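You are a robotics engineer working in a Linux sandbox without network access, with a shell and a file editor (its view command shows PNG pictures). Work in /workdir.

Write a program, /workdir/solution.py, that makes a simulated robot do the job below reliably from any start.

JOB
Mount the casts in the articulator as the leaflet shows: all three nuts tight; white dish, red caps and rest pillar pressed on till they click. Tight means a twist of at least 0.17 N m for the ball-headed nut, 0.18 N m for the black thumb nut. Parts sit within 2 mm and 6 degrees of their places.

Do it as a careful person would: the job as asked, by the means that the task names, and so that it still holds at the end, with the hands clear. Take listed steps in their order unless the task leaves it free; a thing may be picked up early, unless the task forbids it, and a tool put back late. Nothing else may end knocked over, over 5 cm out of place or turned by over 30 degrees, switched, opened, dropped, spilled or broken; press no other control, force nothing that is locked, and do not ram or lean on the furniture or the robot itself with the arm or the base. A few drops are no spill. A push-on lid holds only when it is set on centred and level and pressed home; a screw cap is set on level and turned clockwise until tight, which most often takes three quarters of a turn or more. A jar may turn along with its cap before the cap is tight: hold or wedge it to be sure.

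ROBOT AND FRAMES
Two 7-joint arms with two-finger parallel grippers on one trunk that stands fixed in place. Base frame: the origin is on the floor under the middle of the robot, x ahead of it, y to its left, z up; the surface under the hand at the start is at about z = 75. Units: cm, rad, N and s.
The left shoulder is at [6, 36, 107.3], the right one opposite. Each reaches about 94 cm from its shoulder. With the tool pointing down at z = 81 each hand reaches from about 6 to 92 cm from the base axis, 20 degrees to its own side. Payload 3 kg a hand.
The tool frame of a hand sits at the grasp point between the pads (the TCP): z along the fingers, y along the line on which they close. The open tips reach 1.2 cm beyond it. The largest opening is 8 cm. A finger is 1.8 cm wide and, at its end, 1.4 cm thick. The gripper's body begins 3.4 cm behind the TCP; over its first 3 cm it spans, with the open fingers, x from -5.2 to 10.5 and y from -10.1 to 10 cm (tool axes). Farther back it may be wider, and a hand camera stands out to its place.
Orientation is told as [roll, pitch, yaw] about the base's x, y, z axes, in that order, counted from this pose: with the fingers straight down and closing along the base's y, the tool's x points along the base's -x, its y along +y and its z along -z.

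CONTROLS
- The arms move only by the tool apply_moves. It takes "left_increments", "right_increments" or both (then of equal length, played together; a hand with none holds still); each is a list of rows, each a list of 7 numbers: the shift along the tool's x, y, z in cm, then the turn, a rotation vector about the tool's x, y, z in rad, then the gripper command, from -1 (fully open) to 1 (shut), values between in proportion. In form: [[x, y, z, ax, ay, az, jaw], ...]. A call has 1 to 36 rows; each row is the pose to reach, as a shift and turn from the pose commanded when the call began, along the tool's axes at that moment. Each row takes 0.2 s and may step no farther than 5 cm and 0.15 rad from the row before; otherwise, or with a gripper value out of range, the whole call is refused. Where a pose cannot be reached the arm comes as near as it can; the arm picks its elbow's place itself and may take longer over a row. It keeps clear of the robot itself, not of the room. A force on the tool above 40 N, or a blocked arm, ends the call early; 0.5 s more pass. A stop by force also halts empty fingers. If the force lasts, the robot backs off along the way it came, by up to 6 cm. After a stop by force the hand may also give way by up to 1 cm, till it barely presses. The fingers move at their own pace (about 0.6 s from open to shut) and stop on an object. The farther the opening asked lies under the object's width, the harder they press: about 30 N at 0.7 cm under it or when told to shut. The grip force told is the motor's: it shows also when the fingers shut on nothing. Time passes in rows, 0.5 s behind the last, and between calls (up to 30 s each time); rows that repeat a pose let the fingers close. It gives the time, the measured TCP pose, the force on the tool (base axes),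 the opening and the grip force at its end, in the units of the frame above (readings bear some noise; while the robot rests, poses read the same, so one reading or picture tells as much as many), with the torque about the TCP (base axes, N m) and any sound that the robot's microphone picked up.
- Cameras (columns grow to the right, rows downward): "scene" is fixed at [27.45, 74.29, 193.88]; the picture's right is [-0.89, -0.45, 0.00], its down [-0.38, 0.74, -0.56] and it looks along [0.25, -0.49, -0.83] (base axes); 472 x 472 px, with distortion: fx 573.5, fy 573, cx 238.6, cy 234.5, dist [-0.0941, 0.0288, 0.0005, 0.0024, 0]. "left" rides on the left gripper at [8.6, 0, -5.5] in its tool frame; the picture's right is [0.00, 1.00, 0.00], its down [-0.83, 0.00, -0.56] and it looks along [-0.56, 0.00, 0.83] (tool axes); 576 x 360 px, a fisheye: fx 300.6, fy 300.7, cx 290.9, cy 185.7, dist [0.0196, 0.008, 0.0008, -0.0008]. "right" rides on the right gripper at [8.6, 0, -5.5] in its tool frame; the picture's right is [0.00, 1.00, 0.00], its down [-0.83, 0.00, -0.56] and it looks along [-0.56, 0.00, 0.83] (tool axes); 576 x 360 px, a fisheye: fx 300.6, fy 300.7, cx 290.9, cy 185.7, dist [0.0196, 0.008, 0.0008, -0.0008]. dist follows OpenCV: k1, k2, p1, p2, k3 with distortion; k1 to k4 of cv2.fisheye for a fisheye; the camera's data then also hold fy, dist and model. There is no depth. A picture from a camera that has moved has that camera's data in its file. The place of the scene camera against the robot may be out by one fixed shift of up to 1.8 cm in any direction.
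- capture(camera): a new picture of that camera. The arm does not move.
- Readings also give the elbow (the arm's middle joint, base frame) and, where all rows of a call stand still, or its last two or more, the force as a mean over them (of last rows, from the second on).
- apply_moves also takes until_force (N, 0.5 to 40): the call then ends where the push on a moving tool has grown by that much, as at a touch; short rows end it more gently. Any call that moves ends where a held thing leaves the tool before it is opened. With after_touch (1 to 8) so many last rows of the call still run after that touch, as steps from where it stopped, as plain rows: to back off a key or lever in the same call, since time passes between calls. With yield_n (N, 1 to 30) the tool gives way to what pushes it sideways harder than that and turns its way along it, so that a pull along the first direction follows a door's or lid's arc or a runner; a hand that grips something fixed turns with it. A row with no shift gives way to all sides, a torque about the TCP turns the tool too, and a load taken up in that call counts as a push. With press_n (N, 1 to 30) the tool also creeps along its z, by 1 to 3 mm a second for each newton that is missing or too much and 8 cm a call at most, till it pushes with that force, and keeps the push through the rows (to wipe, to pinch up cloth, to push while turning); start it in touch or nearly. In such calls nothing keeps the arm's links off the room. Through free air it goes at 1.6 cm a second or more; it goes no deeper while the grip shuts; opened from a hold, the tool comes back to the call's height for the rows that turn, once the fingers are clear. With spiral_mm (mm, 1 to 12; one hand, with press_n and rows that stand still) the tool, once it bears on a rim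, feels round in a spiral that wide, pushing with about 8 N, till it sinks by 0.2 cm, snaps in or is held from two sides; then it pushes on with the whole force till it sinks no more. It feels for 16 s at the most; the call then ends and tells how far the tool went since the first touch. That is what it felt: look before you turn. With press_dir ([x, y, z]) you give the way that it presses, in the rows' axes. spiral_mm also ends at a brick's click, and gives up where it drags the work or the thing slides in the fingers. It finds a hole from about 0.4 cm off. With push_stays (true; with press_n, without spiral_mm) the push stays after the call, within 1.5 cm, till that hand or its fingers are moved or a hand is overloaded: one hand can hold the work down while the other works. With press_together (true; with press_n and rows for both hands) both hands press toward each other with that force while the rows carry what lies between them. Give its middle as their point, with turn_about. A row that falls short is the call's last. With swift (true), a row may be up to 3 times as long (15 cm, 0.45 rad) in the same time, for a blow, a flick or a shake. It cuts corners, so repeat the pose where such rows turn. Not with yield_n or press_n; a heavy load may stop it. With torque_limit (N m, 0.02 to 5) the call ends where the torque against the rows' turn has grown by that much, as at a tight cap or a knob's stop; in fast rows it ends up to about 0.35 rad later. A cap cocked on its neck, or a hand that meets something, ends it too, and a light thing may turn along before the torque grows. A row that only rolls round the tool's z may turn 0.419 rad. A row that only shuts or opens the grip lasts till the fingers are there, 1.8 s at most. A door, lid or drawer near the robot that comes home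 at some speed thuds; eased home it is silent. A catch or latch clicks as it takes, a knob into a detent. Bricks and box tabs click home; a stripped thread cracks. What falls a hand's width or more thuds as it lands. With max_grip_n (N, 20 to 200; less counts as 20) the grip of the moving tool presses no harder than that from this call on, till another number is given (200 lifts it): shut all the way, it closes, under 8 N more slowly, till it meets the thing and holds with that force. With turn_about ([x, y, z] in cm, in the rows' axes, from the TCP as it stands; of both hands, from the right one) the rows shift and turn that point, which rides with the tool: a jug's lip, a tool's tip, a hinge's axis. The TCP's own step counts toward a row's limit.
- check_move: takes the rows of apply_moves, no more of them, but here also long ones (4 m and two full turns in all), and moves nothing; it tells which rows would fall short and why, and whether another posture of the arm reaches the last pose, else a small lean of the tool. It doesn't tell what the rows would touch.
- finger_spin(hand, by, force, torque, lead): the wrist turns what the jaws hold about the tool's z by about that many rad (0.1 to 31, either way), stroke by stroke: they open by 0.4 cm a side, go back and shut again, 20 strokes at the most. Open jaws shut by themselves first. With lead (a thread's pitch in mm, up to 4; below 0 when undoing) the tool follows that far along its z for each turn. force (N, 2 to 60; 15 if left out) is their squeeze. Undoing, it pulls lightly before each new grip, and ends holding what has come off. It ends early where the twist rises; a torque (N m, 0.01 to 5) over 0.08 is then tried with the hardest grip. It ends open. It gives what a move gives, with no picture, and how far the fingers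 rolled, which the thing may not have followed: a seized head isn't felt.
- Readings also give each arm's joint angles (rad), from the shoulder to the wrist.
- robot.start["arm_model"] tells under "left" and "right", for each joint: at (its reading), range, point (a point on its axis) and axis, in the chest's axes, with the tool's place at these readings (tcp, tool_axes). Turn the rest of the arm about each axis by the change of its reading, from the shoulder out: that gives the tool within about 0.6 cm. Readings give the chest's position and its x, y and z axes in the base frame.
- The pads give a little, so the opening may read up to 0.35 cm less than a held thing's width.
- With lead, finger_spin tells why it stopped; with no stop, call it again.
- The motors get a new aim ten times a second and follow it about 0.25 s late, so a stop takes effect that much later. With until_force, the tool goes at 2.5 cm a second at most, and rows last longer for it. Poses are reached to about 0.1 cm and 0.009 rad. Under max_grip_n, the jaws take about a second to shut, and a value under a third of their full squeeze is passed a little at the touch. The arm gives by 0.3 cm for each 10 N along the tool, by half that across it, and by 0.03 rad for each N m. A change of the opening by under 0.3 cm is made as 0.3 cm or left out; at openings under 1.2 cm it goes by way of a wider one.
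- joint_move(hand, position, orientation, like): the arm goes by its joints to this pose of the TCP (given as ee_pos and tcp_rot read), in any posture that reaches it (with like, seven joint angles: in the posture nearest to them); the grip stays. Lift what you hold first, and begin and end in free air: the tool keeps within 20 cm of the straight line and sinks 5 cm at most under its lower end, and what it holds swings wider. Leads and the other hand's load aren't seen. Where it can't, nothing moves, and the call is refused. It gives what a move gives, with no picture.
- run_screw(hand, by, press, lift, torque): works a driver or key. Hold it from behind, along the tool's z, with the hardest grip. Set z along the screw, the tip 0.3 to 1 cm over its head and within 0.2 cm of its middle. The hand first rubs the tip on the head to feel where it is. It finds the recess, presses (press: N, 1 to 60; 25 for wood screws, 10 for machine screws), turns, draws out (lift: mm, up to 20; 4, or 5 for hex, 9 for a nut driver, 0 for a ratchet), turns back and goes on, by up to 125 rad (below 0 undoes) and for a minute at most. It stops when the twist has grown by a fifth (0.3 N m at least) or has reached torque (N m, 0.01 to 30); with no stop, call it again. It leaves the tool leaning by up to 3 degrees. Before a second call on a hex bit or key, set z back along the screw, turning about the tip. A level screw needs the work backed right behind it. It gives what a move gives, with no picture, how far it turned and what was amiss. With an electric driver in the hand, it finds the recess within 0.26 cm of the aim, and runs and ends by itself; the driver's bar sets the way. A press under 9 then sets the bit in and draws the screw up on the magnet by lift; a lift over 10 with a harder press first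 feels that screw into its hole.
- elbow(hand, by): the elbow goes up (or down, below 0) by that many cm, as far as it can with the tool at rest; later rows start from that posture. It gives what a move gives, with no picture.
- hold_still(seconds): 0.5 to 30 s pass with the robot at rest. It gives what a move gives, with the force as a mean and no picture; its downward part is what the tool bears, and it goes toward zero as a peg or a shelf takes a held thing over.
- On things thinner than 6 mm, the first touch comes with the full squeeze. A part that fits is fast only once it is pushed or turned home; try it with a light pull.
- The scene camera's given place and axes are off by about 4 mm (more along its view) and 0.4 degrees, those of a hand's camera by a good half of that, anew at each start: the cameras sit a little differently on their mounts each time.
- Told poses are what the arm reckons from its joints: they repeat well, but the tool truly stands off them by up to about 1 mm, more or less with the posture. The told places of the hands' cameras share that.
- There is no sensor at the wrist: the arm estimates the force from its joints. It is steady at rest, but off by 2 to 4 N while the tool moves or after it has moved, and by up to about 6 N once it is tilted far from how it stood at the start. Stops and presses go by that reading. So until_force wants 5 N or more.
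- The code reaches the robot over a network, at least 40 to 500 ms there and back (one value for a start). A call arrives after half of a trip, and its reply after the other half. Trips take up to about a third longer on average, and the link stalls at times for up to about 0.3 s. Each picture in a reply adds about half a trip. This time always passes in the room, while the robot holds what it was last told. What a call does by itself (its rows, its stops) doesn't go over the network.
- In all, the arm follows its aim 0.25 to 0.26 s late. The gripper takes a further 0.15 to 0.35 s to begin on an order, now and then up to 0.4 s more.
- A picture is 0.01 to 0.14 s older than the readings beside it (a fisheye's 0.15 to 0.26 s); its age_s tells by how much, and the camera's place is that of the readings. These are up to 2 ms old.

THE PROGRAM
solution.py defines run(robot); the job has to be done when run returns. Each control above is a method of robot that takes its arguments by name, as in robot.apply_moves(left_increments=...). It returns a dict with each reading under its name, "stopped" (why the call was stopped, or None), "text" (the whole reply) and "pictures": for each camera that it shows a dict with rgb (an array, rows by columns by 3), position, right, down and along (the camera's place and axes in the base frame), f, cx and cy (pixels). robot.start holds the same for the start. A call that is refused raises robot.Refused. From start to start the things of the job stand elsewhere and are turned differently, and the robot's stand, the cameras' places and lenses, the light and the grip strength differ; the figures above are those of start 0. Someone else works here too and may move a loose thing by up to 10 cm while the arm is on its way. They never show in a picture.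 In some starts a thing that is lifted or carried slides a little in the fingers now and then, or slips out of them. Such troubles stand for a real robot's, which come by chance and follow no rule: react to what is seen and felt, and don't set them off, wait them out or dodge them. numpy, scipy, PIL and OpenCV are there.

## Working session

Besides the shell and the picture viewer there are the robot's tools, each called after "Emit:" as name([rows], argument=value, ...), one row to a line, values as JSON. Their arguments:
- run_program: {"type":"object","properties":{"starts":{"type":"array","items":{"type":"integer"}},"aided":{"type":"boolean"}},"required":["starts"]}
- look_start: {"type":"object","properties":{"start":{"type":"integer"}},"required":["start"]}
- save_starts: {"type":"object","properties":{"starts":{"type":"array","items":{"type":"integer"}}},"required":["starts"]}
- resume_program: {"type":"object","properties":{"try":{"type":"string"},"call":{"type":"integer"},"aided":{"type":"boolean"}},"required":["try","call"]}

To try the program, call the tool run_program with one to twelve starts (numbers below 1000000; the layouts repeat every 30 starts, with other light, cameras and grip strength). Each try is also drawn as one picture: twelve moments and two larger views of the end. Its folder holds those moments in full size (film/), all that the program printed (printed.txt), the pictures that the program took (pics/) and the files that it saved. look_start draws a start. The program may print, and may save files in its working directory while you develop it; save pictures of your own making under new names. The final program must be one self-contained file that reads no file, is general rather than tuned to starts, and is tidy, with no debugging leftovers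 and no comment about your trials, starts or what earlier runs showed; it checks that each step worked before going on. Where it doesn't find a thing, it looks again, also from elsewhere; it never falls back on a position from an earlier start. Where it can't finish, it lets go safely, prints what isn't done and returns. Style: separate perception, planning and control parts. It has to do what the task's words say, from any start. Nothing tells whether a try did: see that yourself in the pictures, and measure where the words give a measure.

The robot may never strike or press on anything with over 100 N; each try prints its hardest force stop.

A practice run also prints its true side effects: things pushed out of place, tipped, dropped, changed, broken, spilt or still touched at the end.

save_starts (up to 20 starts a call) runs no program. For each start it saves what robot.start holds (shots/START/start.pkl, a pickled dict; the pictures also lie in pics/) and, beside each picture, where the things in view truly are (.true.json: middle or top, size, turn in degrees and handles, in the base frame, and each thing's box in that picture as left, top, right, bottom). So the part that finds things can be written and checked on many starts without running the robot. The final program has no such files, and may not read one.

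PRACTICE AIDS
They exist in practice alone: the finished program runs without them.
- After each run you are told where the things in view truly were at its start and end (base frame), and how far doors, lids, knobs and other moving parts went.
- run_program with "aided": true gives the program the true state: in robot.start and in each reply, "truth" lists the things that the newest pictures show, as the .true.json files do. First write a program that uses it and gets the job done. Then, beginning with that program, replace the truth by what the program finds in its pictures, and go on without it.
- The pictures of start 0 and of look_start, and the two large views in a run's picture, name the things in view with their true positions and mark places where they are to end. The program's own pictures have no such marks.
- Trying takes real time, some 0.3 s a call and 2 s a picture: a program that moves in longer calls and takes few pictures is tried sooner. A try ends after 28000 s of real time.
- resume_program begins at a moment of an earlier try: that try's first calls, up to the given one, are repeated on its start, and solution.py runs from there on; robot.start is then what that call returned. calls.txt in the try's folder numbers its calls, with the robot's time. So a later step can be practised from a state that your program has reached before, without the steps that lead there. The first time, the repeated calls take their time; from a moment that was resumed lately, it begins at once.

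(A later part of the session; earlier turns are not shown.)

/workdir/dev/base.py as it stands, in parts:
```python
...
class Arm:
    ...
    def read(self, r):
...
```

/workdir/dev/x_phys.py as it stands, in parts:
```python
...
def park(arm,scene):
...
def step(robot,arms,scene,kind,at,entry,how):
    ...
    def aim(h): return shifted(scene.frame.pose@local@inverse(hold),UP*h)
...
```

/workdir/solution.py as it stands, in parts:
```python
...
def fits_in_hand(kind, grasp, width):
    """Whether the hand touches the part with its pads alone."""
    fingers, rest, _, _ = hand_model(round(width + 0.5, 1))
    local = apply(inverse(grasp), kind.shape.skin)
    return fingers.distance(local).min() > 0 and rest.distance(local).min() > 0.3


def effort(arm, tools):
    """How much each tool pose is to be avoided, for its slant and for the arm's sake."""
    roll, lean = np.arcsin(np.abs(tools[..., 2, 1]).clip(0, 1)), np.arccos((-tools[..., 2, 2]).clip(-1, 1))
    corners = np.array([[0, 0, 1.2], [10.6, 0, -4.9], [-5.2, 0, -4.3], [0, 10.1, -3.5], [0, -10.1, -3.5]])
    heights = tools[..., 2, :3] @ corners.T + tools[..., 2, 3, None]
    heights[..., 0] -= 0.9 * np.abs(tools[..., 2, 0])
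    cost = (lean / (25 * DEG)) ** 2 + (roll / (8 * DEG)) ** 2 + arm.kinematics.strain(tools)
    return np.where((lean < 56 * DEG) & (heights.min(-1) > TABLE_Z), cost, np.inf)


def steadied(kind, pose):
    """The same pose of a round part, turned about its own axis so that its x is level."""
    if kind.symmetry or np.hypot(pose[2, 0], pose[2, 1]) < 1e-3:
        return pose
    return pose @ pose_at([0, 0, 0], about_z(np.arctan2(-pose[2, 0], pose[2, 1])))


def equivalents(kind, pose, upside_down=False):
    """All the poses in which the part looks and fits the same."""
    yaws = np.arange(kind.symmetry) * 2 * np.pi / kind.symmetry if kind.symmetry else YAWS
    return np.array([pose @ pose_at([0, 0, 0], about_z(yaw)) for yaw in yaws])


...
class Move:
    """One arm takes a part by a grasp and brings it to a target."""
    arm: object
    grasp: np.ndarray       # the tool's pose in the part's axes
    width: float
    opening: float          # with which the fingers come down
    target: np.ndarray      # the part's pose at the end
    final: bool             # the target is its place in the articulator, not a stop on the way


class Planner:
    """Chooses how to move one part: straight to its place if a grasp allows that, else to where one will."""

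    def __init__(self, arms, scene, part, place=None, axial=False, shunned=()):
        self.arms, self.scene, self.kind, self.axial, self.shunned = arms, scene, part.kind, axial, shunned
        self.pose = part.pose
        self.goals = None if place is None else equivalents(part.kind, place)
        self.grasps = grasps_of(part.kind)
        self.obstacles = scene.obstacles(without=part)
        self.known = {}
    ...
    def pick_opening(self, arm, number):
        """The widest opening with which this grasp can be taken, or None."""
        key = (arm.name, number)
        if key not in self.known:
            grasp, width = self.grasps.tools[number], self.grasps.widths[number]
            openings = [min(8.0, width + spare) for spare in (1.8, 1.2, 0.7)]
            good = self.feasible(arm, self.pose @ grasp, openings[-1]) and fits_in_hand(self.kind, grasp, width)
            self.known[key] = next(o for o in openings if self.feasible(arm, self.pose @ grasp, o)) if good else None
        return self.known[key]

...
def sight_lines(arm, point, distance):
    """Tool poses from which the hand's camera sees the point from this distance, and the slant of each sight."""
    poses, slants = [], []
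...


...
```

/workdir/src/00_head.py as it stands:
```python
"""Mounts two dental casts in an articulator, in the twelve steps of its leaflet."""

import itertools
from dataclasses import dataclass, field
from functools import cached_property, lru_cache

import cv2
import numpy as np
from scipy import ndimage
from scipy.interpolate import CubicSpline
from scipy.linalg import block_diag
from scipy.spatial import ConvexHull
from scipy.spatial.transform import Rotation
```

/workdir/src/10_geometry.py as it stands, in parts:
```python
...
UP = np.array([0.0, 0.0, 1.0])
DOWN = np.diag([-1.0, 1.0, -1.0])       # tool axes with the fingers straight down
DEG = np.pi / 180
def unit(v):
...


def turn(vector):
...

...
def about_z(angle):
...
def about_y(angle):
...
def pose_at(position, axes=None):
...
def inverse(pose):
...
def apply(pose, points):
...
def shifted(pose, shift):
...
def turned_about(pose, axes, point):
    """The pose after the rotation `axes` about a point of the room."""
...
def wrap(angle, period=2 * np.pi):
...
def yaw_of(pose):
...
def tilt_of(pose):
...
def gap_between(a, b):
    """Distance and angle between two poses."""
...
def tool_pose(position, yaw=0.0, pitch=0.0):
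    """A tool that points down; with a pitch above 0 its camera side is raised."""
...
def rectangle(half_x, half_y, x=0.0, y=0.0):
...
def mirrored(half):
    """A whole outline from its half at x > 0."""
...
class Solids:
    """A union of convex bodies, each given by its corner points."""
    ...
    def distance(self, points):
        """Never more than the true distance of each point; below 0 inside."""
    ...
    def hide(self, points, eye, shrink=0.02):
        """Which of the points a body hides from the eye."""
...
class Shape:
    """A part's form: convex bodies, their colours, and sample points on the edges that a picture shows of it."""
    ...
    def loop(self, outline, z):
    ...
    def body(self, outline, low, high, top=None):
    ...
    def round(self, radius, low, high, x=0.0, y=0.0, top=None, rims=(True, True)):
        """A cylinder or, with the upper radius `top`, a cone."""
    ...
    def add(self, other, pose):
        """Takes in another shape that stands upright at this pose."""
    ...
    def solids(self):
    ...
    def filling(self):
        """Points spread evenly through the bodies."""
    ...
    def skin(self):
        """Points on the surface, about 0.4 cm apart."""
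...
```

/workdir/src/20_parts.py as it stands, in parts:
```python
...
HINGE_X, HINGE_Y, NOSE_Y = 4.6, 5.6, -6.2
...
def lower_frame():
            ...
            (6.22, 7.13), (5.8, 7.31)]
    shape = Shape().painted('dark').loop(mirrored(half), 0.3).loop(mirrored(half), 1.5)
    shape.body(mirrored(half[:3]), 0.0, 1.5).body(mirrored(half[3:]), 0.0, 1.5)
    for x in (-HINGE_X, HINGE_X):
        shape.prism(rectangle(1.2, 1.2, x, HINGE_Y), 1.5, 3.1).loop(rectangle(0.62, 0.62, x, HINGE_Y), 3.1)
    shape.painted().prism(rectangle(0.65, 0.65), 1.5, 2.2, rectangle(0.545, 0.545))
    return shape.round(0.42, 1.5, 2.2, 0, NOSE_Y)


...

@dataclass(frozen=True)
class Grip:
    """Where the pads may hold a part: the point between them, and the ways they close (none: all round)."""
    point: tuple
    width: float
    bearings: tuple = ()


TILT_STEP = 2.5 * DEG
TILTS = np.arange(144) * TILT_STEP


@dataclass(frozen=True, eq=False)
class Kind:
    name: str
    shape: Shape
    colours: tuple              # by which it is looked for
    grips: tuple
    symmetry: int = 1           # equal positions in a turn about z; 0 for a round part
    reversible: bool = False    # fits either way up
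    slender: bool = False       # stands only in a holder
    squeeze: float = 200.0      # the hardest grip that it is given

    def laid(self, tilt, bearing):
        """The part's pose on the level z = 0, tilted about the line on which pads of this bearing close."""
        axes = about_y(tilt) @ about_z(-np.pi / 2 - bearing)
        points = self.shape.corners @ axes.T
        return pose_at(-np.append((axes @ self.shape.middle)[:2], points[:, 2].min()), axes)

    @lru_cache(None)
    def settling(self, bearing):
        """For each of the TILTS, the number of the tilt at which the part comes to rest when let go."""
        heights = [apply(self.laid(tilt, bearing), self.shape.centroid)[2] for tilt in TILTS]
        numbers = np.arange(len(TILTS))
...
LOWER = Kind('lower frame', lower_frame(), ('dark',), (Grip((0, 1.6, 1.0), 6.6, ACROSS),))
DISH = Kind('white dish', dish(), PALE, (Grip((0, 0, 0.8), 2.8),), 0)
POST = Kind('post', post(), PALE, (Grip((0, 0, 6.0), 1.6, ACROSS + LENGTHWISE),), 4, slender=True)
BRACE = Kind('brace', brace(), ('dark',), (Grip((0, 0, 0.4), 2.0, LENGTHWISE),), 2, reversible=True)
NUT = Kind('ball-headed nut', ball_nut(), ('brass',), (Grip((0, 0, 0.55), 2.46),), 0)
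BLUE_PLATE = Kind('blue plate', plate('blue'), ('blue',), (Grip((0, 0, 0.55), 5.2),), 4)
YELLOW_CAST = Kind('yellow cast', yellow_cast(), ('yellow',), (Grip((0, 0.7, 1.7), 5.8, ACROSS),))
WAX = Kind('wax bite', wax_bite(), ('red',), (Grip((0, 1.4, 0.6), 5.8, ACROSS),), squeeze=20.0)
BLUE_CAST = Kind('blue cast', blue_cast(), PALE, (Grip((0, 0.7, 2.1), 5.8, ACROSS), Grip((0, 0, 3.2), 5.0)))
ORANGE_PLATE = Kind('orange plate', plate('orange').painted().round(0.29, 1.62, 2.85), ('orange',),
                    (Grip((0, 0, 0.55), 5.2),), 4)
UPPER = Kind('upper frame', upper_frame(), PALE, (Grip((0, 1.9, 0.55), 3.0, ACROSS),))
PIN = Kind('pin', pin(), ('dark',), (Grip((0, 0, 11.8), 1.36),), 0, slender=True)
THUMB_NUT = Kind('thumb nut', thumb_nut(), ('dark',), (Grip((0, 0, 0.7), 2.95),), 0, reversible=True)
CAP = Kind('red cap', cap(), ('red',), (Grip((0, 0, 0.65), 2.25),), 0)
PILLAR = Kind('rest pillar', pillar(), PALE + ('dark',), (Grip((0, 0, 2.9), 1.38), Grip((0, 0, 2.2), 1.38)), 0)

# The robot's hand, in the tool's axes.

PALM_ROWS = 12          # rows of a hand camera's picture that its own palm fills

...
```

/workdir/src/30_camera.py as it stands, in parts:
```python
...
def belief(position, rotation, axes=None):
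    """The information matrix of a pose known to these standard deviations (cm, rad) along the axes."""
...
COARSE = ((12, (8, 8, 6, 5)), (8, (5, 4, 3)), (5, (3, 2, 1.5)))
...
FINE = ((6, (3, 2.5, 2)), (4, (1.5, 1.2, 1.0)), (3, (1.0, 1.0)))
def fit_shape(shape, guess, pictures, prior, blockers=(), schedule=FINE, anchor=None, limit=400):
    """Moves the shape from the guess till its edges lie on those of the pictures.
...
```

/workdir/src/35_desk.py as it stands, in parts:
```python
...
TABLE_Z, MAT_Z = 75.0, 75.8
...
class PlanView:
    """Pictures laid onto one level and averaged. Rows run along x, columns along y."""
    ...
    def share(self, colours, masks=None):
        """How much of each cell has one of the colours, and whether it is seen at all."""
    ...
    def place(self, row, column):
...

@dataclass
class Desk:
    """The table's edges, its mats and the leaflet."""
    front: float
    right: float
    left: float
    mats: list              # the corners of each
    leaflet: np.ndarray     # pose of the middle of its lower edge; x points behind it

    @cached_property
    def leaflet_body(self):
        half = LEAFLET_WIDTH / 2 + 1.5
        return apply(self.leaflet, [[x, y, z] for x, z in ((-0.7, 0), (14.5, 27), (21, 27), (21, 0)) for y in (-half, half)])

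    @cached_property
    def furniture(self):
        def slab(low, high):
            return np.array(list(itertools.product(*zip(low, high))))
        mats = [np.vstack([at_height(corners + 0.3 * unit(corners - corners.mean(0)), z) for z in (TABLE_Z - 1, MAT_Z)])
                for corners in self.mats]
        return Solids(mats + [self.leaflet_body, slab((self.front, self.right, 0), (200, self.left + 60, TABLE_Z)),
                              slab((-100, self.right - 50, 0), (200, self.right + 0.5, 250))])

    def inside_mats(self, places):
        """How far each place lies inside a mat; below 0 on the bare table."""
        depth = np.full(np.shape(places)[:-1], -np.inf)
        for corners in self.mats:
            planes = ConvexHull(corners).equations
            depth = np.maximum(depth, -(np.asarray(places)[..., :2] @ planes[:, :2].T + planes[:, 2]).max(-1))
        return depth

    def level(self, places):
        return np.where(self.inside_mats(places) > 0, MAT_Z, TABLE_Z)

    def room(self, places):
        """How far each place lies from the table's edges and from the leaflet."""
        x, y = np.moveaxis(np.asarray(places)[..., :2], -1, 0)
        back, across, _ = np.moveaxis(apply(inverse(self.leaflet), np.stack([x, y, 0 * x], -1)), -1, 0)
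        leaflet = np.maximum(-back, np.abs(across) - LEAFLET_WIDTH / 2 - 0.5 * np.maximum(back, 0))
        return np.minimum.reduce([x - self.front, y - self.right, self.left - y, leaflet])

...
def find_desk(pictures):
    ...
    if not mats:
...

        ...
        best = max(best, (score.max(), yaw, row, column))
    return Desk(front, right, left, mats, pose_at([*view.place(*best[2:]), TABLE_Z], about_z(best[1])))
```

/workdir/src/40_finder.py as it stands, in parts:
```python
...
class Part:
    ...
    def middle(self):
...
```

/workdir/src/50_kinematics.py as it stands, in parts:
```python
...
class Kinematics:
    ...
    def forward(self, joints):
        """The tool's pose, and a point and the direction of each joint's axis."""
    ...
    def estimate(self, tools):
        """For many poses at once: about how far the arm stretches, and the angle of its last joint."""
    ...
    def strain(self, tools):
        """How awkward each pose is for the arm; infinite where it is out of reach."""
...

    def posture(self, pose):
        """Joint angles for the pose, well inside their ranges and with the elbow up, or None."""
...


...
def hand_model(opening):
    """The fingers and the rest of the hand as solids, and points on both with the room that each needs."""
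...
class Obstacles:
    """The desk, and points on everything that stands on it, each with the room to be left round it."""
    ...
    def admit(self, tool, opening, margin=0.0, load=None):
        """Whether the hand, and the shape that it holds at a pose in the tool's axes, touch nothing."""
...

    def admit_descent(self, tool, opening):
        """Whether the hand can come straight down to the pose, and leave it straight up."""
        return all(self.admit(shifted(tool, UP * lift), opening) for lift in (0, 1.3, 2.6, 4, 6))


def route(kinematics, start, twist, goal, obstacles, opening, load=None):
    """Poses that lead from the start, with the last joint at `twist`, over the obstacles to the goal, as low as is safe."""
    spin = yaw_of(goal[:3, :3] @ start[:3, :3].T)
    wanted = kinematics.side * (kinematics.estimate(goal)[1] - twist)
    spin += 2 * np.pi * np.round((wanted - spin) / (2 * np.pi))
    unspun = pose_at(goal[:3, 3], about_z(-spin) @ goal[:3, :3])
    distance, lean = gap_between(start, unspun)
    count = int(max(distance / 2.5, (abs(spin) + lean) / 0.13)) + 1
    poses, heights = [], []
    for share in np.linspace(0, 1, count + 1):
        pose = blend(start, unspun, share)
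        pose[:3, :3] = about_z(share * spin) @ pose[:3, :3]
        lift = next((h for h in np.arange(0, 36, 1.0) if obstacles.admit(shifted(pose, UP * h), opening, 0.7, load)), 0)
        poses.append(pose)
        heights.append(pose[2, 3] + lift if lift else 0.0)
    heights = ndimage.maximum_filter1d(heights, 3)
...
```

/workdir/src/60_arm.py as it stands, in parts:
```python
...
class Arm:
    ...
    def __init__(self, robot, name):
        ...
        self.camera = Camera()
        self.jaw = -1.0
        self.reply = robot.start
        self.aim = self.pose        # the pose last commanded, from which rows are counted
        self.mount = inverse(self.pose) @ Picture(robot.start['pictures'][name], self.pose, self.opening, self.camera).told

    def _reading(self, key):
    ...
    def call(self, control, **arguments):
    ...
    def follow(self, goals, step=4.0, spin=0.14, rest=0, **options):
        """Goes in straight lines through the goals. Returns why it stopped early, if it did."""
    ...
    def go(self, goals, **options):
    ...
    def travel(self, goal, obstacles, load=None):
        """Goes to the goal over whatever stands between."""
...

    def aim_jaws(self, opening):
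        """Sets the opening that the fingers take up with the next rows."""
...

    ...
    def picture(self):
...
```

```bash
cd /workdir && python3 - <<'E'
p='src/35_desk.py'; s=open(p).read()
s=s.replace('''    leaflet: np.ndarray     # pose of the middle of its lower edge; x points behind it
''','''    leaflet: np.ndarray     # pose of the middle of its lower edge; x points behind it
    rough: np.ndarray       # places where the top is not plain
''')
s=s.replace('''    return Desk(front, right, left, mats, pose_at([*view.place(*best[2:]), TABLE_Z], about_z(best[1])))''','''    rough = view.place(*np.nonzero(PlanView(pictures, MAT_Z + 0.4).share(('edge',))[0] > 0.3))
    return Desk(front, right, left, mats, pose_at([*view.place(*best[2:]), TABLE_Z], about_z(best[1])), rough)''')
open(p,'w').write(s)
p='src/00_head.py'; s=open(p).read()
s=s.replace('import ConvexHull','import ConvexHull, KDTree')
open(p,'w').write(s)

p='src/20_parts.py'; s=open(p).read()
s=s.replace('''

# The robot's hand''','''

@dataclass(frozen=True)
class Step:
    """The mounting of one part."""
    kind: Kind
    place: tuple            # of its origin, in the lower frame's axes
    entry: float            # how far over that place it meets its seat
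    seat: Kind = LOWER      # the part that guides it
    clicks: bool = False
    twist: float = 0.0      # N m to which it is screwed down


SIDES = (-HINGE_X, HINGE_X)
LEAFLET = (
    Step(DISH, (0, NOSE_Y, 1.6), 0.7, clicks=True),
    *(Step(POST, (x, HINGE_Y, 1.7), 1.5) for x in SIDES),
    Step(BRACE, (0, HINGE_Y, 8.6), 1.7),
    *(Step(NUT, (x, HINGE_Y, 9.4), 0.87, POST, twist=0.24) for x in SIDES),
    Step(BLUE_PLATE, (0, 0, 1.6), 0.7),
    Step(YELLOW_CAST, (0, 0, 2.6), 0.62, BLUE_PLATE),
    Step(WAX, (0, -0.5, 5.95), 0.5, YELLOW_CAST),
    Step(BLUE_CAST, (0, 0, 6.7), 0.5, WAX),
    Step(ORANGE_PLATE, (0, 0, 10.4), 0.62, BLUE_CAST),
    Step(UPPER, (0, 0, 11.4), 1.9),
    Step(PIN, (0, NOSE_Y, 2.6), 10.8, UPPER),
    Step(THUMB_NUT, (0, 0, 12.4), 0.87, UPPER, twist=0.25),
    *(Step(CAP, (x, HINGE_Y, 12.4), 0.5, UPPER, clicks=True) for x in SIDES),
    Step(PILLAR, (0, HINGE_Y, 12.4), 0.7, UPPER, clicks=True),
)


# The robot's hand''')
s=s.replace('''.loop(mirrored(half), 1.5)
    shape.body(mirrored(half[:3]), 0.0, 1.5).body(mirrored(half[3:]), 0.0, 1.5)''','''.loop(mirrored(half), 1.55)
    shape.body(mirrored(half[:3]), 0.0, 1.55).body(mirrored(half[3:]), 0.0, 1.55)''')
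s=s.replace("HINGE_Y), 1.5, 3.1)","HINGE_Y), 1.55, 3.1)").replace("0.65), 1.5, 2.2,","0.65), 1.55, 2.22,").replace("0.42, 1.5, 2.2,","0.42, 1.55, 2.22,")
open(p,'w').write(s)

p='src/50_kinematics.py'; s=open(p).read()
s=s.replace('''        pose[:3, :3] = about_z(share * spin) @ pose[:3, :3]
''','''        pose[:3, :3] = about_z(share * spin) @ pose[:3, :3]
        if 0 < share < 1:
            pose = kinematics.eased(pose)
''')
s=s.replace('''    def posture(self, pose):''','''    def eased(self, pose):
        """The pose, moved toward the shoulder or away from it where the arm would be overstretched or cramped."""
        stretch = self.estimate(pose)[0]
        outward = unit((apply(pose, [0, 0, -self.FLANGE]) - self.shoulder) * [1, 1, 0])
        return shifted(pose, (np.clip(stretch, *self.STRETCH) - stretch) * outward)

    def posture(self, pose):''')
s=s.replace('''    def admit_descent(self, tool, opening):
        """Whether the hand can come straight down to the pose, and leave it straight up."""
        return all(self.admit(shifted(tool, UP * lift), opening) for lift in (0, 1.3, 2.6, 4, 6))
''','''    def admit_descent(self, tool, opening):
        """Whether the hand can come down to the pose, and leave it upward."""
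        return all(self.admit(raised(tool, lift), opening) for lift in (0, 1.3, 2.6, 4, 6))

    def admit_arm(self, kinematics, tool):
        """Whether the arm reaches the pose with its elbow and wrist clear of the wall."""
        joints = kinematics.posture(tool)
        return joints is not None and kinematics.forward(joints)[1][3:6, 1].min() > self.desk.right + 9


def raised(tool, lift):
    """The tool moved upward within the plane of its pads."""
    return shifted(tool, lift * unit(UP - tool[2, 1] * tool[:3, 1]))
''')
open(p,'w').write(s)

p='src/40_finder.py'; s=open(p).read()
s+='''

@dataclass
class Scene:
    """What is known of the desk and of all the parts."""
    desk: Desk
    frame: Part
    loose: list = field(default_factory=list)
    mounted: list = field(default_factory=list)     # parts, with their poses in the lower frame's axes
    holders: list = field(default_factory=list)     # poses of the holders of slender parts
    site: np.ndarray = None                         # where the lower frame is to stand

    def articulator(self):
        return [self.frame] + [Part(part.kind, self.frame.pose @ part.pose, 1.0) for part in self.mounted]

    def others(self, part=None):
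        return [other for other in self.articulator() + self.loose if other is not part]

    def assembly(self):
        """The lower frame with all that is mounted on it, as one shape."""
        shape = Shape().add(LOWER.shape, np.eye(4))
        for part in self.mounted:
            shape.add(part.kind.shape, part.pose)
        return shape

    def seat_of(self, step):
        """The mounted part that guides this step's part; None for the lower frame."""
        seats = [part for part in self.mounted if part.kind is step.seat]
        return min(seats, key=lambda part: abs(part.pose[0, 3] - step.place[0]), default=None)

    def place_of(self, step):
        """Where this step's part belongs, in the lower frame's axes, as its seat truly stands."""
        seat = self.seat_of(step)
        if seat is None:
            return pose_at(step.place)
        meant = min((other.place for other in LEAFLET if other.kind is seat.kind), key=lambda p: abs(p[0] - step.place[0]))
        return pose_at([*apply(seat.pose, np.subtract(step.place, meant))[:2], step.place[2]])


def fit_articulator(scene, pictures, blockers=()):
    """The pose of the lower frame with all that is on it."""
    return fit_shape(scene.assembly(), scene.frame.pose, pictures, belief([0.5, 0.5, 0.08], [0.002, 0.002, 0.05]),
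                     blockers, COARSE[1:] + FINE, limit=800)


def fit_seat(scene, seat, pictures, blockers=()):
    """Where a mounted part stands within its play."""
    others = [(part.kind.shape, scene.frame.pose @ part.pose) for part in scene.mounted if part is not seat]
    return fit_shape(seat.kind.shape, scene.frame.pose @ seat.pose, pictures, belief([0.06, 0.06, 0.01], [0.002, 0.002, 0.02]),
                     [scene.frame.blocker, *others, *blockers])


def fit_held(kind, hold, picture):
    """The pose of a part in the fingers. It is taken to be `hold`, in the tool's axes, unless it has clearly slid."""
    tool = picture.tool
    snug = fit_shape(kind.shape, tool @ hold, [picture], belief([0.1, 0.04, 0.06], [0.015, 0.04, 0.03], tool[:3, :3]),
                     schedule=COARSE[1:] + FINE)
    slides = [pose_at([x, 0, z], about_y(pitch)) for (x, z), pitch in
              itertools.product(((0, 0), (0, 0.5), (0, -0.4), (0.5, 0), (-0.5, 0)), (0, -0.22, 0.22))]
    loose = belief([0.3, 0.04, 0.4], [0.015, 0.2, 0.03], tool[:3, :3])
    slid = max((fit_shape(kind.shape, tool @ slide @ hold, [picture], loose, schedule=COARSE + FINE[1:], anchor=tool @ hold,
                          limit=200) for slide in slides), key=lambda fit: fit.score)
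    return slid if slid.score > snug.score + 0.1 else snug
'''
open(p,'w').write(s)
E
cat > src/55_plan.py <<'E'


# =============================================================================
# Planning: grasps, and the moves that bring a part to its place
# =============================================================================

HOLDER = Shape().body(rectangle(1.1, 1.1), 0, 2.8)
RELEASE_SPARE = 0.9         # how far the fingers open to let go
FIRST_TURN = 3.5            # rad by which a nut is turned before it is let go for the first time
EASY = 7.0                  # a way that costs more is worth a stop on the table


def obstacles_of(scene, without=None):
    clouds = [(apply(part.pose, part.kind.shape.skin), 0.4 if part in scene.loose else 0.08) for part in scene.others(without)]
    return Obstacles(scene.desk, clouds + [(apply(pose, HOLDER.skin), 0.1) for pose in scene.holders])


@dataclass
class Grasps:
    """Many grasps of one kind of part: the tool's poses in the part's axes, how they come about, how poor each hold is."""
    tools: np.ndarray
    widths: np.ndarray
    pitches: np.ndarray
    bearings: np.ndarray
    costs: np.ndarray


PAD_POINTS = ((0, 0.3), (0, 0.6), (0, 0.8), (0, 0.92), (0.3, 0.7), (-0.3, 0.7), (0.5, 0.92), (-0.5, 0.92))
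PITCHES = np.arange(-24, 24) * 7.5 * DEG
YAWS = np.arange(24) * 15 * DEG


@lru_cache(None)
def grasps_of(kind):
    rows = []
    for rank, grip in enumerate(kind.grips):
        for pitch, (x, z) in itertools.product(PITCHES, PAD_POINTS):
            tool = tool_pose([0, 0, 0], np.pi / 2, pitch) @ pose_at([-x, 0, -z])
            for bearing in grip.bearings or YAWS:
                cost = 0.5 * rank + z + 4 * abs(x)
                rows.append((pose_at(grip.point, about_z(bearing)) @ tool, grip.width, pitch, bearing, cost))
    return Grasps(*map(np.array, zip(*rows)))


def fits_in_hand(kind, grasp, width):
    """Whether the hand touches the part with its pads alone."""
    fingers, rest, _, _ = hand_model(round(width + 0.5, 1))
    local = apply(inverse(grasp), kind.shape.skin)
    return fingers.distance(local).min() > 0 and rest.distance(local).min() > 0.3


def effort(arm, tools):
    """How much each tool pose is to be avoided, for its slant and for the arm's sake."""
    roll, lean = np.arcsin(np.abs(tools[..., 2, 1]).clip(0, 1)), np.arccos((-tools[..., 2, 2]).clip(-1, 1))
    corners = np.array([[0, 0, 1.2], [10.6, 0, -4.9], [-5.2, 0, -4.3], [0, 10.1, -3.5], [0, -10.1, -3.5]])
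    heights = tools[..., 2, :3] @ corners.T + tools[..., 2, 3, None]
    heights[..., 0] -= 0.9 * np.abs(tools[..., 2, 0])
    cost = (lean / (25 * DEG)) ** 2 + (roll / (8 * DEG)) ** 2 + arm.kinematics.strain(tools)
    return np.where((lean < 56 * DEG) & (heights.min(-1) > TABLE_Z), cost, np.inf)


def steadied(kind, pose):
    """The same pose of a round part, turned about its own axis so that its x is level."""
    if kind.reversible and pose[2, 2] < -0.1:
        pose = turned_about(pose, turn(np.pi * pose[:3, 0]), apply(pose, kind.shape.middle))
    if kind.symmetry or np.hypot(pose[2, 0], pose[2, 1]) < 1e-3:
        return pose
    return pose @ pose_at([0, 0, 0], about_z(np.arctan2(-pose[2, 0], pose[2, 1])))


def equivalents(kind, pose):
    """All the poses in which the part looks and fits the same."""
    yaws = np.arange(kind.symmetry) * 2 * np.pi / kind.symmetry if kind.symmetry else YAWS
    return np.array([pose @ pose_at([0, 0, 0], about_z(yaw)) for yaw in yaws])


@lru_cache(None)
def outcomes(kind, bearing):
    """For each tilt at which the part may be let go: the tilt at which it comes to rest, and the risk on the way."""
    ends, count = kind.settling(bearing), len(TILTS)
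    risks = np.full(count, np.inf)
    for k, end in enumerate(ends):
        fall = abs(wrap(TILTS[k] - TILTS[end]))
        doubt = int(max(3, 0.6 * fall / TILT_STEP))
        if fall < 40 * DEG and ends[k - doubt] == ends[(k + doubt) % count] == end:
            risks[k] = (fall / (14 * DEG)) ** 2
    return wrap(TILTS[ends]), risks


def free_spots(scene, part):
    """Plain, level places with room for the part and a hand, and how much each is to be avoided."""
    desk, size = scene.desk, min(part.kind.shape.radius, 7.5)
    spots = np.stack(np.meshgrid(np.arange(desk.front, desk.front + 45, 1.5), np.arange(desk.right + 14, desk.left, 1.5)), -1)
    spots = spots[(desk.room(spots) > size + 4) & (np.abs(desk.inside_mats(spots)) > size + 1.2)]
    things = [apply(other.pose, other.kind.shape.skin[::3]) for other in scene.others(part)]
    things += [apply(pose, HOLDER.corners) for pose in scene.holders]
    gap = KDTree(np.vstack(things)[:, :2]).query(spots)[0] - size
    plain = KDTree(desk.rough).query(spots)[0] - size
    away = KDTree(apply(scene.site, LOWER.shape.skin)[:, :2]).query(spots)[0] - size
    costs = (0.6 * np.maximum(6 - gap, 0) + 3 * np.maximum(1.5 - plain, 0) + 0.6 * np.maximum(11 - away, 0)
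             + 0.03 * np.linalg.norm(spots - part.middle[:2], axis=1) + 0.03 * away)
    usable = (gap > 2.5) & (away > 5)
    return spots[usable], costs[usable]


@dataclass
class Move:
    """One arm takes a part by a grasp and brings it to a target."""
    arm: object
    grasp: np.ndarray           # the tool's pose in the part's axes
    width: float
    opening: float              # with which the fingers come down
    target: np.ndarray          # the part's pose when it is let go
    settled: np.ndarray = None  # its pose after that, if this is only a stop on the way


class Planner:
    """Chooses how to move one part: straight to its place if a grasp allows that, else to where one will."""

    def __init__(self, arms, scene, part, shunned=()):
        self.arms, self.scene, self.part, self.kind, self.shunned = arms, scene, part, part.kind, shunned
        self.grasps = grasps_of(part.kind)
        self.obstacles = obstacles_of(scene, without=part)
        self.known = {}

    def pick_costs(self, arm):
        tools = self.part.pose @ self.grasps.tools
        costs = self.grasps.costs + effort(arm, tools) + 0.3 * arm.parked
        for name, axes in self.shunned:
            costs += 4.0 * (name == arm.name) * (np.abs(np.einsum('nij,ij->nj', tools[:, :3, :3], axes)).min(1) > 0.95)
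        return costs

    def feasible(self, arm, tool, opening):
        key = (arm.name, round(opening, 1), tool[:3].round(2).tobytes())
        if key not in self.known:
            self.known[key] = self.obstacles.admit_descent(tool, opening) and self.obstacles.admit_arm(arm.kinematics, tool)
        return self.known[key]

    def pick_opening(self, arm, number):
        """The widest opening with which this grasp can be taken, or None."""
        key = (arm.name, number)
        if key not in self.known:
            grasp, width = self.grasps.tools[number], self.grasps.widths[number]
            openings, tool = [min(8.0, width + spare) for spare in (1.8, 1.2, 0.7)], self.part.pose @ grasp
            good = self.feasible(arm, tool, openings[-1]) and fits_in_hand(self.kind, grasp, width)
            self.known[key] = next(o for o in openings if self.feasible(arm, tool, o)) if good else None
        return self.known[key]

    def move_for(self, arm, number, target, settled=None):
        grasp, width, opening = self.grasps.tools[number], self.grasps.widths[number], self.pick_opening(arm, number)
        if opening and self.feasible(arm, target @ grasp, min(8.0, width + RELEASE_SPARE)):
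            return Move(arm, grasp, width, opening, target, settled)
        return None

    def cheapest_first(self, costs, limit=np.inf):
        """Goes through the arms' tables of costs together, and yields an arm and a place in its table."""
        table = np.array(costs)
        for flat in np.argsort(table, axis=None)[:(table < limit).sum()]:
            k, *index = np.unravel_index(flat, table.shape)
            yield self.arms[k], *index

    def can_pick(self):
        options = self.cheapest_first([self.pick_costs(arm) for arm in self.arms], EASY)
        return any(self.pick_opening(arm, number) for arm, number in options)

    def direct(self, place, screwed=False, limit=np.inf):
        """The easiest move straight to the place. A part that is screwed is held along its axis."""
        goals, costs = equivalents(self.kind, place), []
        numbers = np.flatnonzero(self.grasps.tools[:, 2, 2] < (-0.999 if screwed else -0.55))
        tools = goals[:, None] @ self.grasps.tools[numbers]
        for arm in self.arms:
            if screwed:
                low, high = arm.kinematics.limits[6]
                twist = arm.kinematics.estimate(tools)[1] - arm.side * FIRST_TURN / 2
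                turned = 4 * np.maximum(np.abs(twist - (low + high) / 2) - 0.6, 0)
            else:
                turned = 0.8 * (1 + tools[..., :3, 0] @ self.scene.frame.pose[:3, 1])
            costs.append(self.pick_costs(arm)[numbers] + 2 * effort(arm, tools) + turned)
        moves = (self.move_for(arm, numbers[k], goals[goal]) for arm, goal, k in self.cheapest_first(costs, limit))
        return next(filter(None, moves), None)

    def stopover(self):
        """The easiest move to a free spot on which the part comes to rest upright, or at least nearer to that."""
        grasps, kind = self.grasps, self.kind
        pitches = PITCHES[np.abs(PITCHES) < 56 * DEG]
        tilts = np.round((pitches[:, None] - grasps.pitches) / TILT_STEP).astype(int) % len(TILTS)
        rests, risks = np.zeros(tilts.shape), np.zeros(tilts.shape)
        for bearing in np.unique(grasps.bearings):
            same = grasps.bearings == bearing
            rests[:, same], risks[:, same] = (table[tilts[:, same]] for table in outcomes(kind, bearing))
        tipped = np.abs(rests)
        if kind.slender:
            left = np.where(tipped > 0.5, 0, np.inf)
        else:
            left = np.where(tipped < 0.1, 0, np.where(tipped < tilt_of(self.part.pose) - 0.7, 8 + 2 * tipped, np.inf))
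        shared = (pitches[:, None] / (25 * DEG)) ** 2 + risks + left
        spots = free_spots(self.scene, self.part)
        for arm, row, number in self.cheapest_first([self.pick_costs(arm) + shared for arm in self.arms]):
            if self.pick_opening(arm, number):
                released, settled = (kind.laid(tilt, grasps.bearings[number])
                                     for tilt in (TILTS[tilts[row, number]], rests[row, number]))
                moves = (self.move_for(arm, number, spot @ released, spot @ settled)
                         for spot in self.landings(arm, number, released, *spots))
                move = next(filter(None, moves), None)
                if move:
                    return move
        return None

    def landings(self, arm, number, released, spots, spot_costs):
        """The best spots and turns for setting the part down with this grasp."""
        grasp = self.grasps.tools[number]
        costs = spot_costs + 2 * effort(arm, np.array([tool_pose([x, y, MAT_Z + 2]) for x, y in spots]))
        best = spots[np.argsort(costs)[:40:4]]
        poses = np.array([pose_at([*spot, self.scene.desk.level(spot)], about_z(yaw)) for spot in best for yaw in YAWS[::2]])
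        costs = np.repeat(np.sort(costs)[:40:4], len(YAWS[::2])) + effort(arm, poses @ released @ grasp)
        costs += 0.2 * np.abs(arm.kinematics.estimate(poses @ released @ grasp)[1] - arm.kinematics.estimate(self.part.pose @ grasp)[1])
        if self.kind.symmetry == 1:
            costs += 1 - (poses @ released)[:, :3, 1] @ self.scene.site[:3, 1]
        return poses[np.argsort(costs)[:min(12, np.isfinite(costs).sum())]]

    def toward(self, place, screwed=False):
        """The next move toward the place, or None."""
        return (self.direct(place, screwed, np.inf if self.kind.slender else EASY) or self.stopover()
                or self.direct(place, screwed))


def crowding(parts, pose):
    """Those of the parts that lie too near to a lower frame at this pose."""
    outline = Solids([body * [1, 1, 100] - 50 * UP for body in LOWER.shape.bodies[:2]])
    return [part for part in parts if outline.distance(apply(inverse(pose) @ part.pose, part.kind.shape.corners)).min() < 2.6]


def choose_site(arms, scene):
    """Where the lower frame should stand for both arms to work on it: where it is, if that will do."""
    desk, now = scene.desk, scene.frame.pose
    xs, ys = np.arange(desk.front + 10, max(now[0, 3], 50), 1.0), np.arange(-16, 17, 1.0)
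    yaws = {yaw_of(now), -np.pi / 2} if abs(wrap(yaw_of(now) + np.pi / 2)) < 0.6 else {-np.pi / 2}
    sites = [now] + [pose_at([x, y, TABLE_Z], about_z(yaw)) for x, y, yaw in itertools.product(xs, ys, yaws)]
    probes = [pose_at(place, about_z(np.pi / 2) @ DOWN) for place in ((-HINGE_X, HINGE_Y, 12), (HINGE_X, HINGE_Y, 12), (0, NOSE_Y, 4))]
    costs = sum(arm.kinematics.strain(np.array(sites) @ probe) for arm in arms for probe in probes)
    costs = costs + [0.1 * gap_between(site, now)[0] + 2.0 * (site is not now) for site in sites]
    best = (np.inf, now)
    for k in np.argsort(costs)[:np.isfinite(costs).sum()]:
        if costs[k] >= best[0]:
            break
        outline = apply(sites[k], LOWER.shape.corners[:24])
        if sites[k] is now or (desk.inside_mats(outline).max() < -1.2 and desk.room(outline).min() > 2.5):
            best = min(best, (costs[k] + 1.5 * len(crowding(scene.loose, sites[k])), sites[k]), key=lambda option: option[0])
    return best[1]


def part_in_the_way(arms, scene):
    """A loose part that lies on the frame's site, or so near that the growing articulator would shut it in; or None."""
    crowded = crowding(scene.loose, scene.site)
    if scene.site is not scene.frame.pose:
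        crowded += crowding(scene.loose, scene.frame.pose)
    for part in scene.loose:
        if part not in crowded and np.linalg.norm(part.middle - scene.site[:3, 3]) < 20:
            last = max(k for k, step in enumerate(LEAFLET) if step.kind is part.kind)
            built = [Part(step.kind, pose_at(step.place)) for step in LEAFLET[:last]]
            if not Planner(arms, Scene(scene.desk, Part(LOWER, scene.site), [part], built), part).can_pick():
                crowded.append(part)
    return min((part for part in crowded if not part.in_holder), key=lambda part: -part.kind.shape.radius, default=None)


def sight_lines(arm, point, distance):
    """Tool poses from which the hand's camera sees the point from this distance, and the slant of each sight."""
    poses, slants = [], []
    for yaw, pitch, slant in itertools.product(YAWS, np.array([-30, -15, 0, 15, 30, 45]) * DEG, (-0.2, 0.0, 0.15)):
        tool = tool_pose([0, 0, 0], yaw, pitch)
        poses.append(shifted(tool, point - apply(tool @ arm.mount, distance * np.array([0, np.sin(slant), np.cos(slant)]))))
        slants.append(slant)
    return np.array(poses), np.array(slants)


def viewpoints(arm, scene, part, last, farther=0.0):
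    """Two tool poses that show the part from different sides; the second one is turned much like `last`."""
    shape = part.kind.shape
    point = apply(part.pose, [0, 0, shape.corners[:, 2].max() - 2.5]) if part.in_holder else part.middle
    poses, slants = sight_lines(arm, point, 12.5 + farther + (2.0 if part.in_holder else shape.radius))
    sights = unit((poses @ arm.mount)[:, :3, 3] - point)
    base = 0.6 * effort(arm, poses) + 3 * np.abs(slants) + 30 * (sights[:, 2] - 0.83) ** 2
    twists = arm.kinematics.estimate(poses)[1]
    obstacles, chosen = obstacles_of(scene), []
    screens = [other for other in scene.others(part) if np.linalg.norm(other.middle - point) < 22]
    probes = apply(part.pose, shape.filling[:20])
    for _ in range(2):
        costs = base + 1.5 * np.abs(twists - arm.kinematics.estimate(poses[chosen[-1]] if chosen else last)[1])
        for k in chosen:
            costs = costs + 15 * np.maximum(0.62 - np.linalg.norm(sights - sights[k], axis=1), 0)
        best = (np.inf, None)
        for k in np.argsort(costs)[:np.isfinite(costs).sum()]:
            if costs[k] >= best[0]:
                break
            if obstacles.admit(poses[k], 8.0, 0.8) and obstacles.admit_arm(arm.kinematics, poses[k]):
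                eye = (poses[k] @ arm.mount)[:3, 3]
                hidden = sum(other.kind.shape.solids.hide(apply(inverse(other.pose), probes), apply(inverse(other.pose), eye)).mean()
                             for other in screens)
                best = min(best, (costs[k] + 10 * hidden, k))
        if best[1] is not None:
            chosen.append(best[1])
    return [poses[k] for k in chosen[::-1]]
E
python3 - <<'E'
p='/workdir/src/60_arm.py'; s=open(p).read()
s=s.replace('''        self.jaw = -1.0
''','''        self.jaw, self.parked, self.sounds = -1.0, False, []
''')
s=s.replace('''        self.aim = self.pose
        return self.reply
''','''        self.aim, self.parked = self.pose, False
        self.sounds.append(str(self.reply.get('heard') or ''))
        return self.reply
''')
s=s.replace('''    def aim_jaws(''','''    def park(self, obstacles=None):
        """Goes to the arm's own side, out of the other's way, and puts the elbow back up."""
        if not self.parked:
            rest = tool_pose([39, 36 * self.side, 106], 0, 0.25)
            self.aim_jaws(8.0)
            self.travel(rest, obstacles) if obstacles else self.go([rest], rest=1)
            posture = self.kinematics.posture(rest)
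            if np.abs(self.joints - posture).max() > 0.9:
                self.call('joint_move', hand=self.name, position=self._reading('ee_pos'), orientation=self._reading('tcp_rot'),
                          like=posture.tolist())
            self.parked = True

    def hover(self, goal):
        """Comes down on the goal from a little higher, taking out what the arm lags on the way."""
        for lift in (0.25, 0.0):
            self.aim = self.pose
            self.go([shifted(goal, UP * lift)], step=1.5, rest=1)
        self.aim = self.pose

    def lower(self, goal, step=0.2, force=8):
        """Goes gently toward the goal. Returns whether it touched something on the way."""
        stopped = self.follow([goal], step=step, until_force=force)
        return stopped is not None

    def press(self, force, poses=None, **options):
        """Pushes straight down with this force, standing still or going through the poses."""
        down = -self.aim[2, :3]
        return self.rows(poses or [self.aim] * 7, press_n=force, press_dir=down.tolist(), **options)

    def aim_jaws(''')
open(p,'w').write(s)
E
```

```text
(no output)
```

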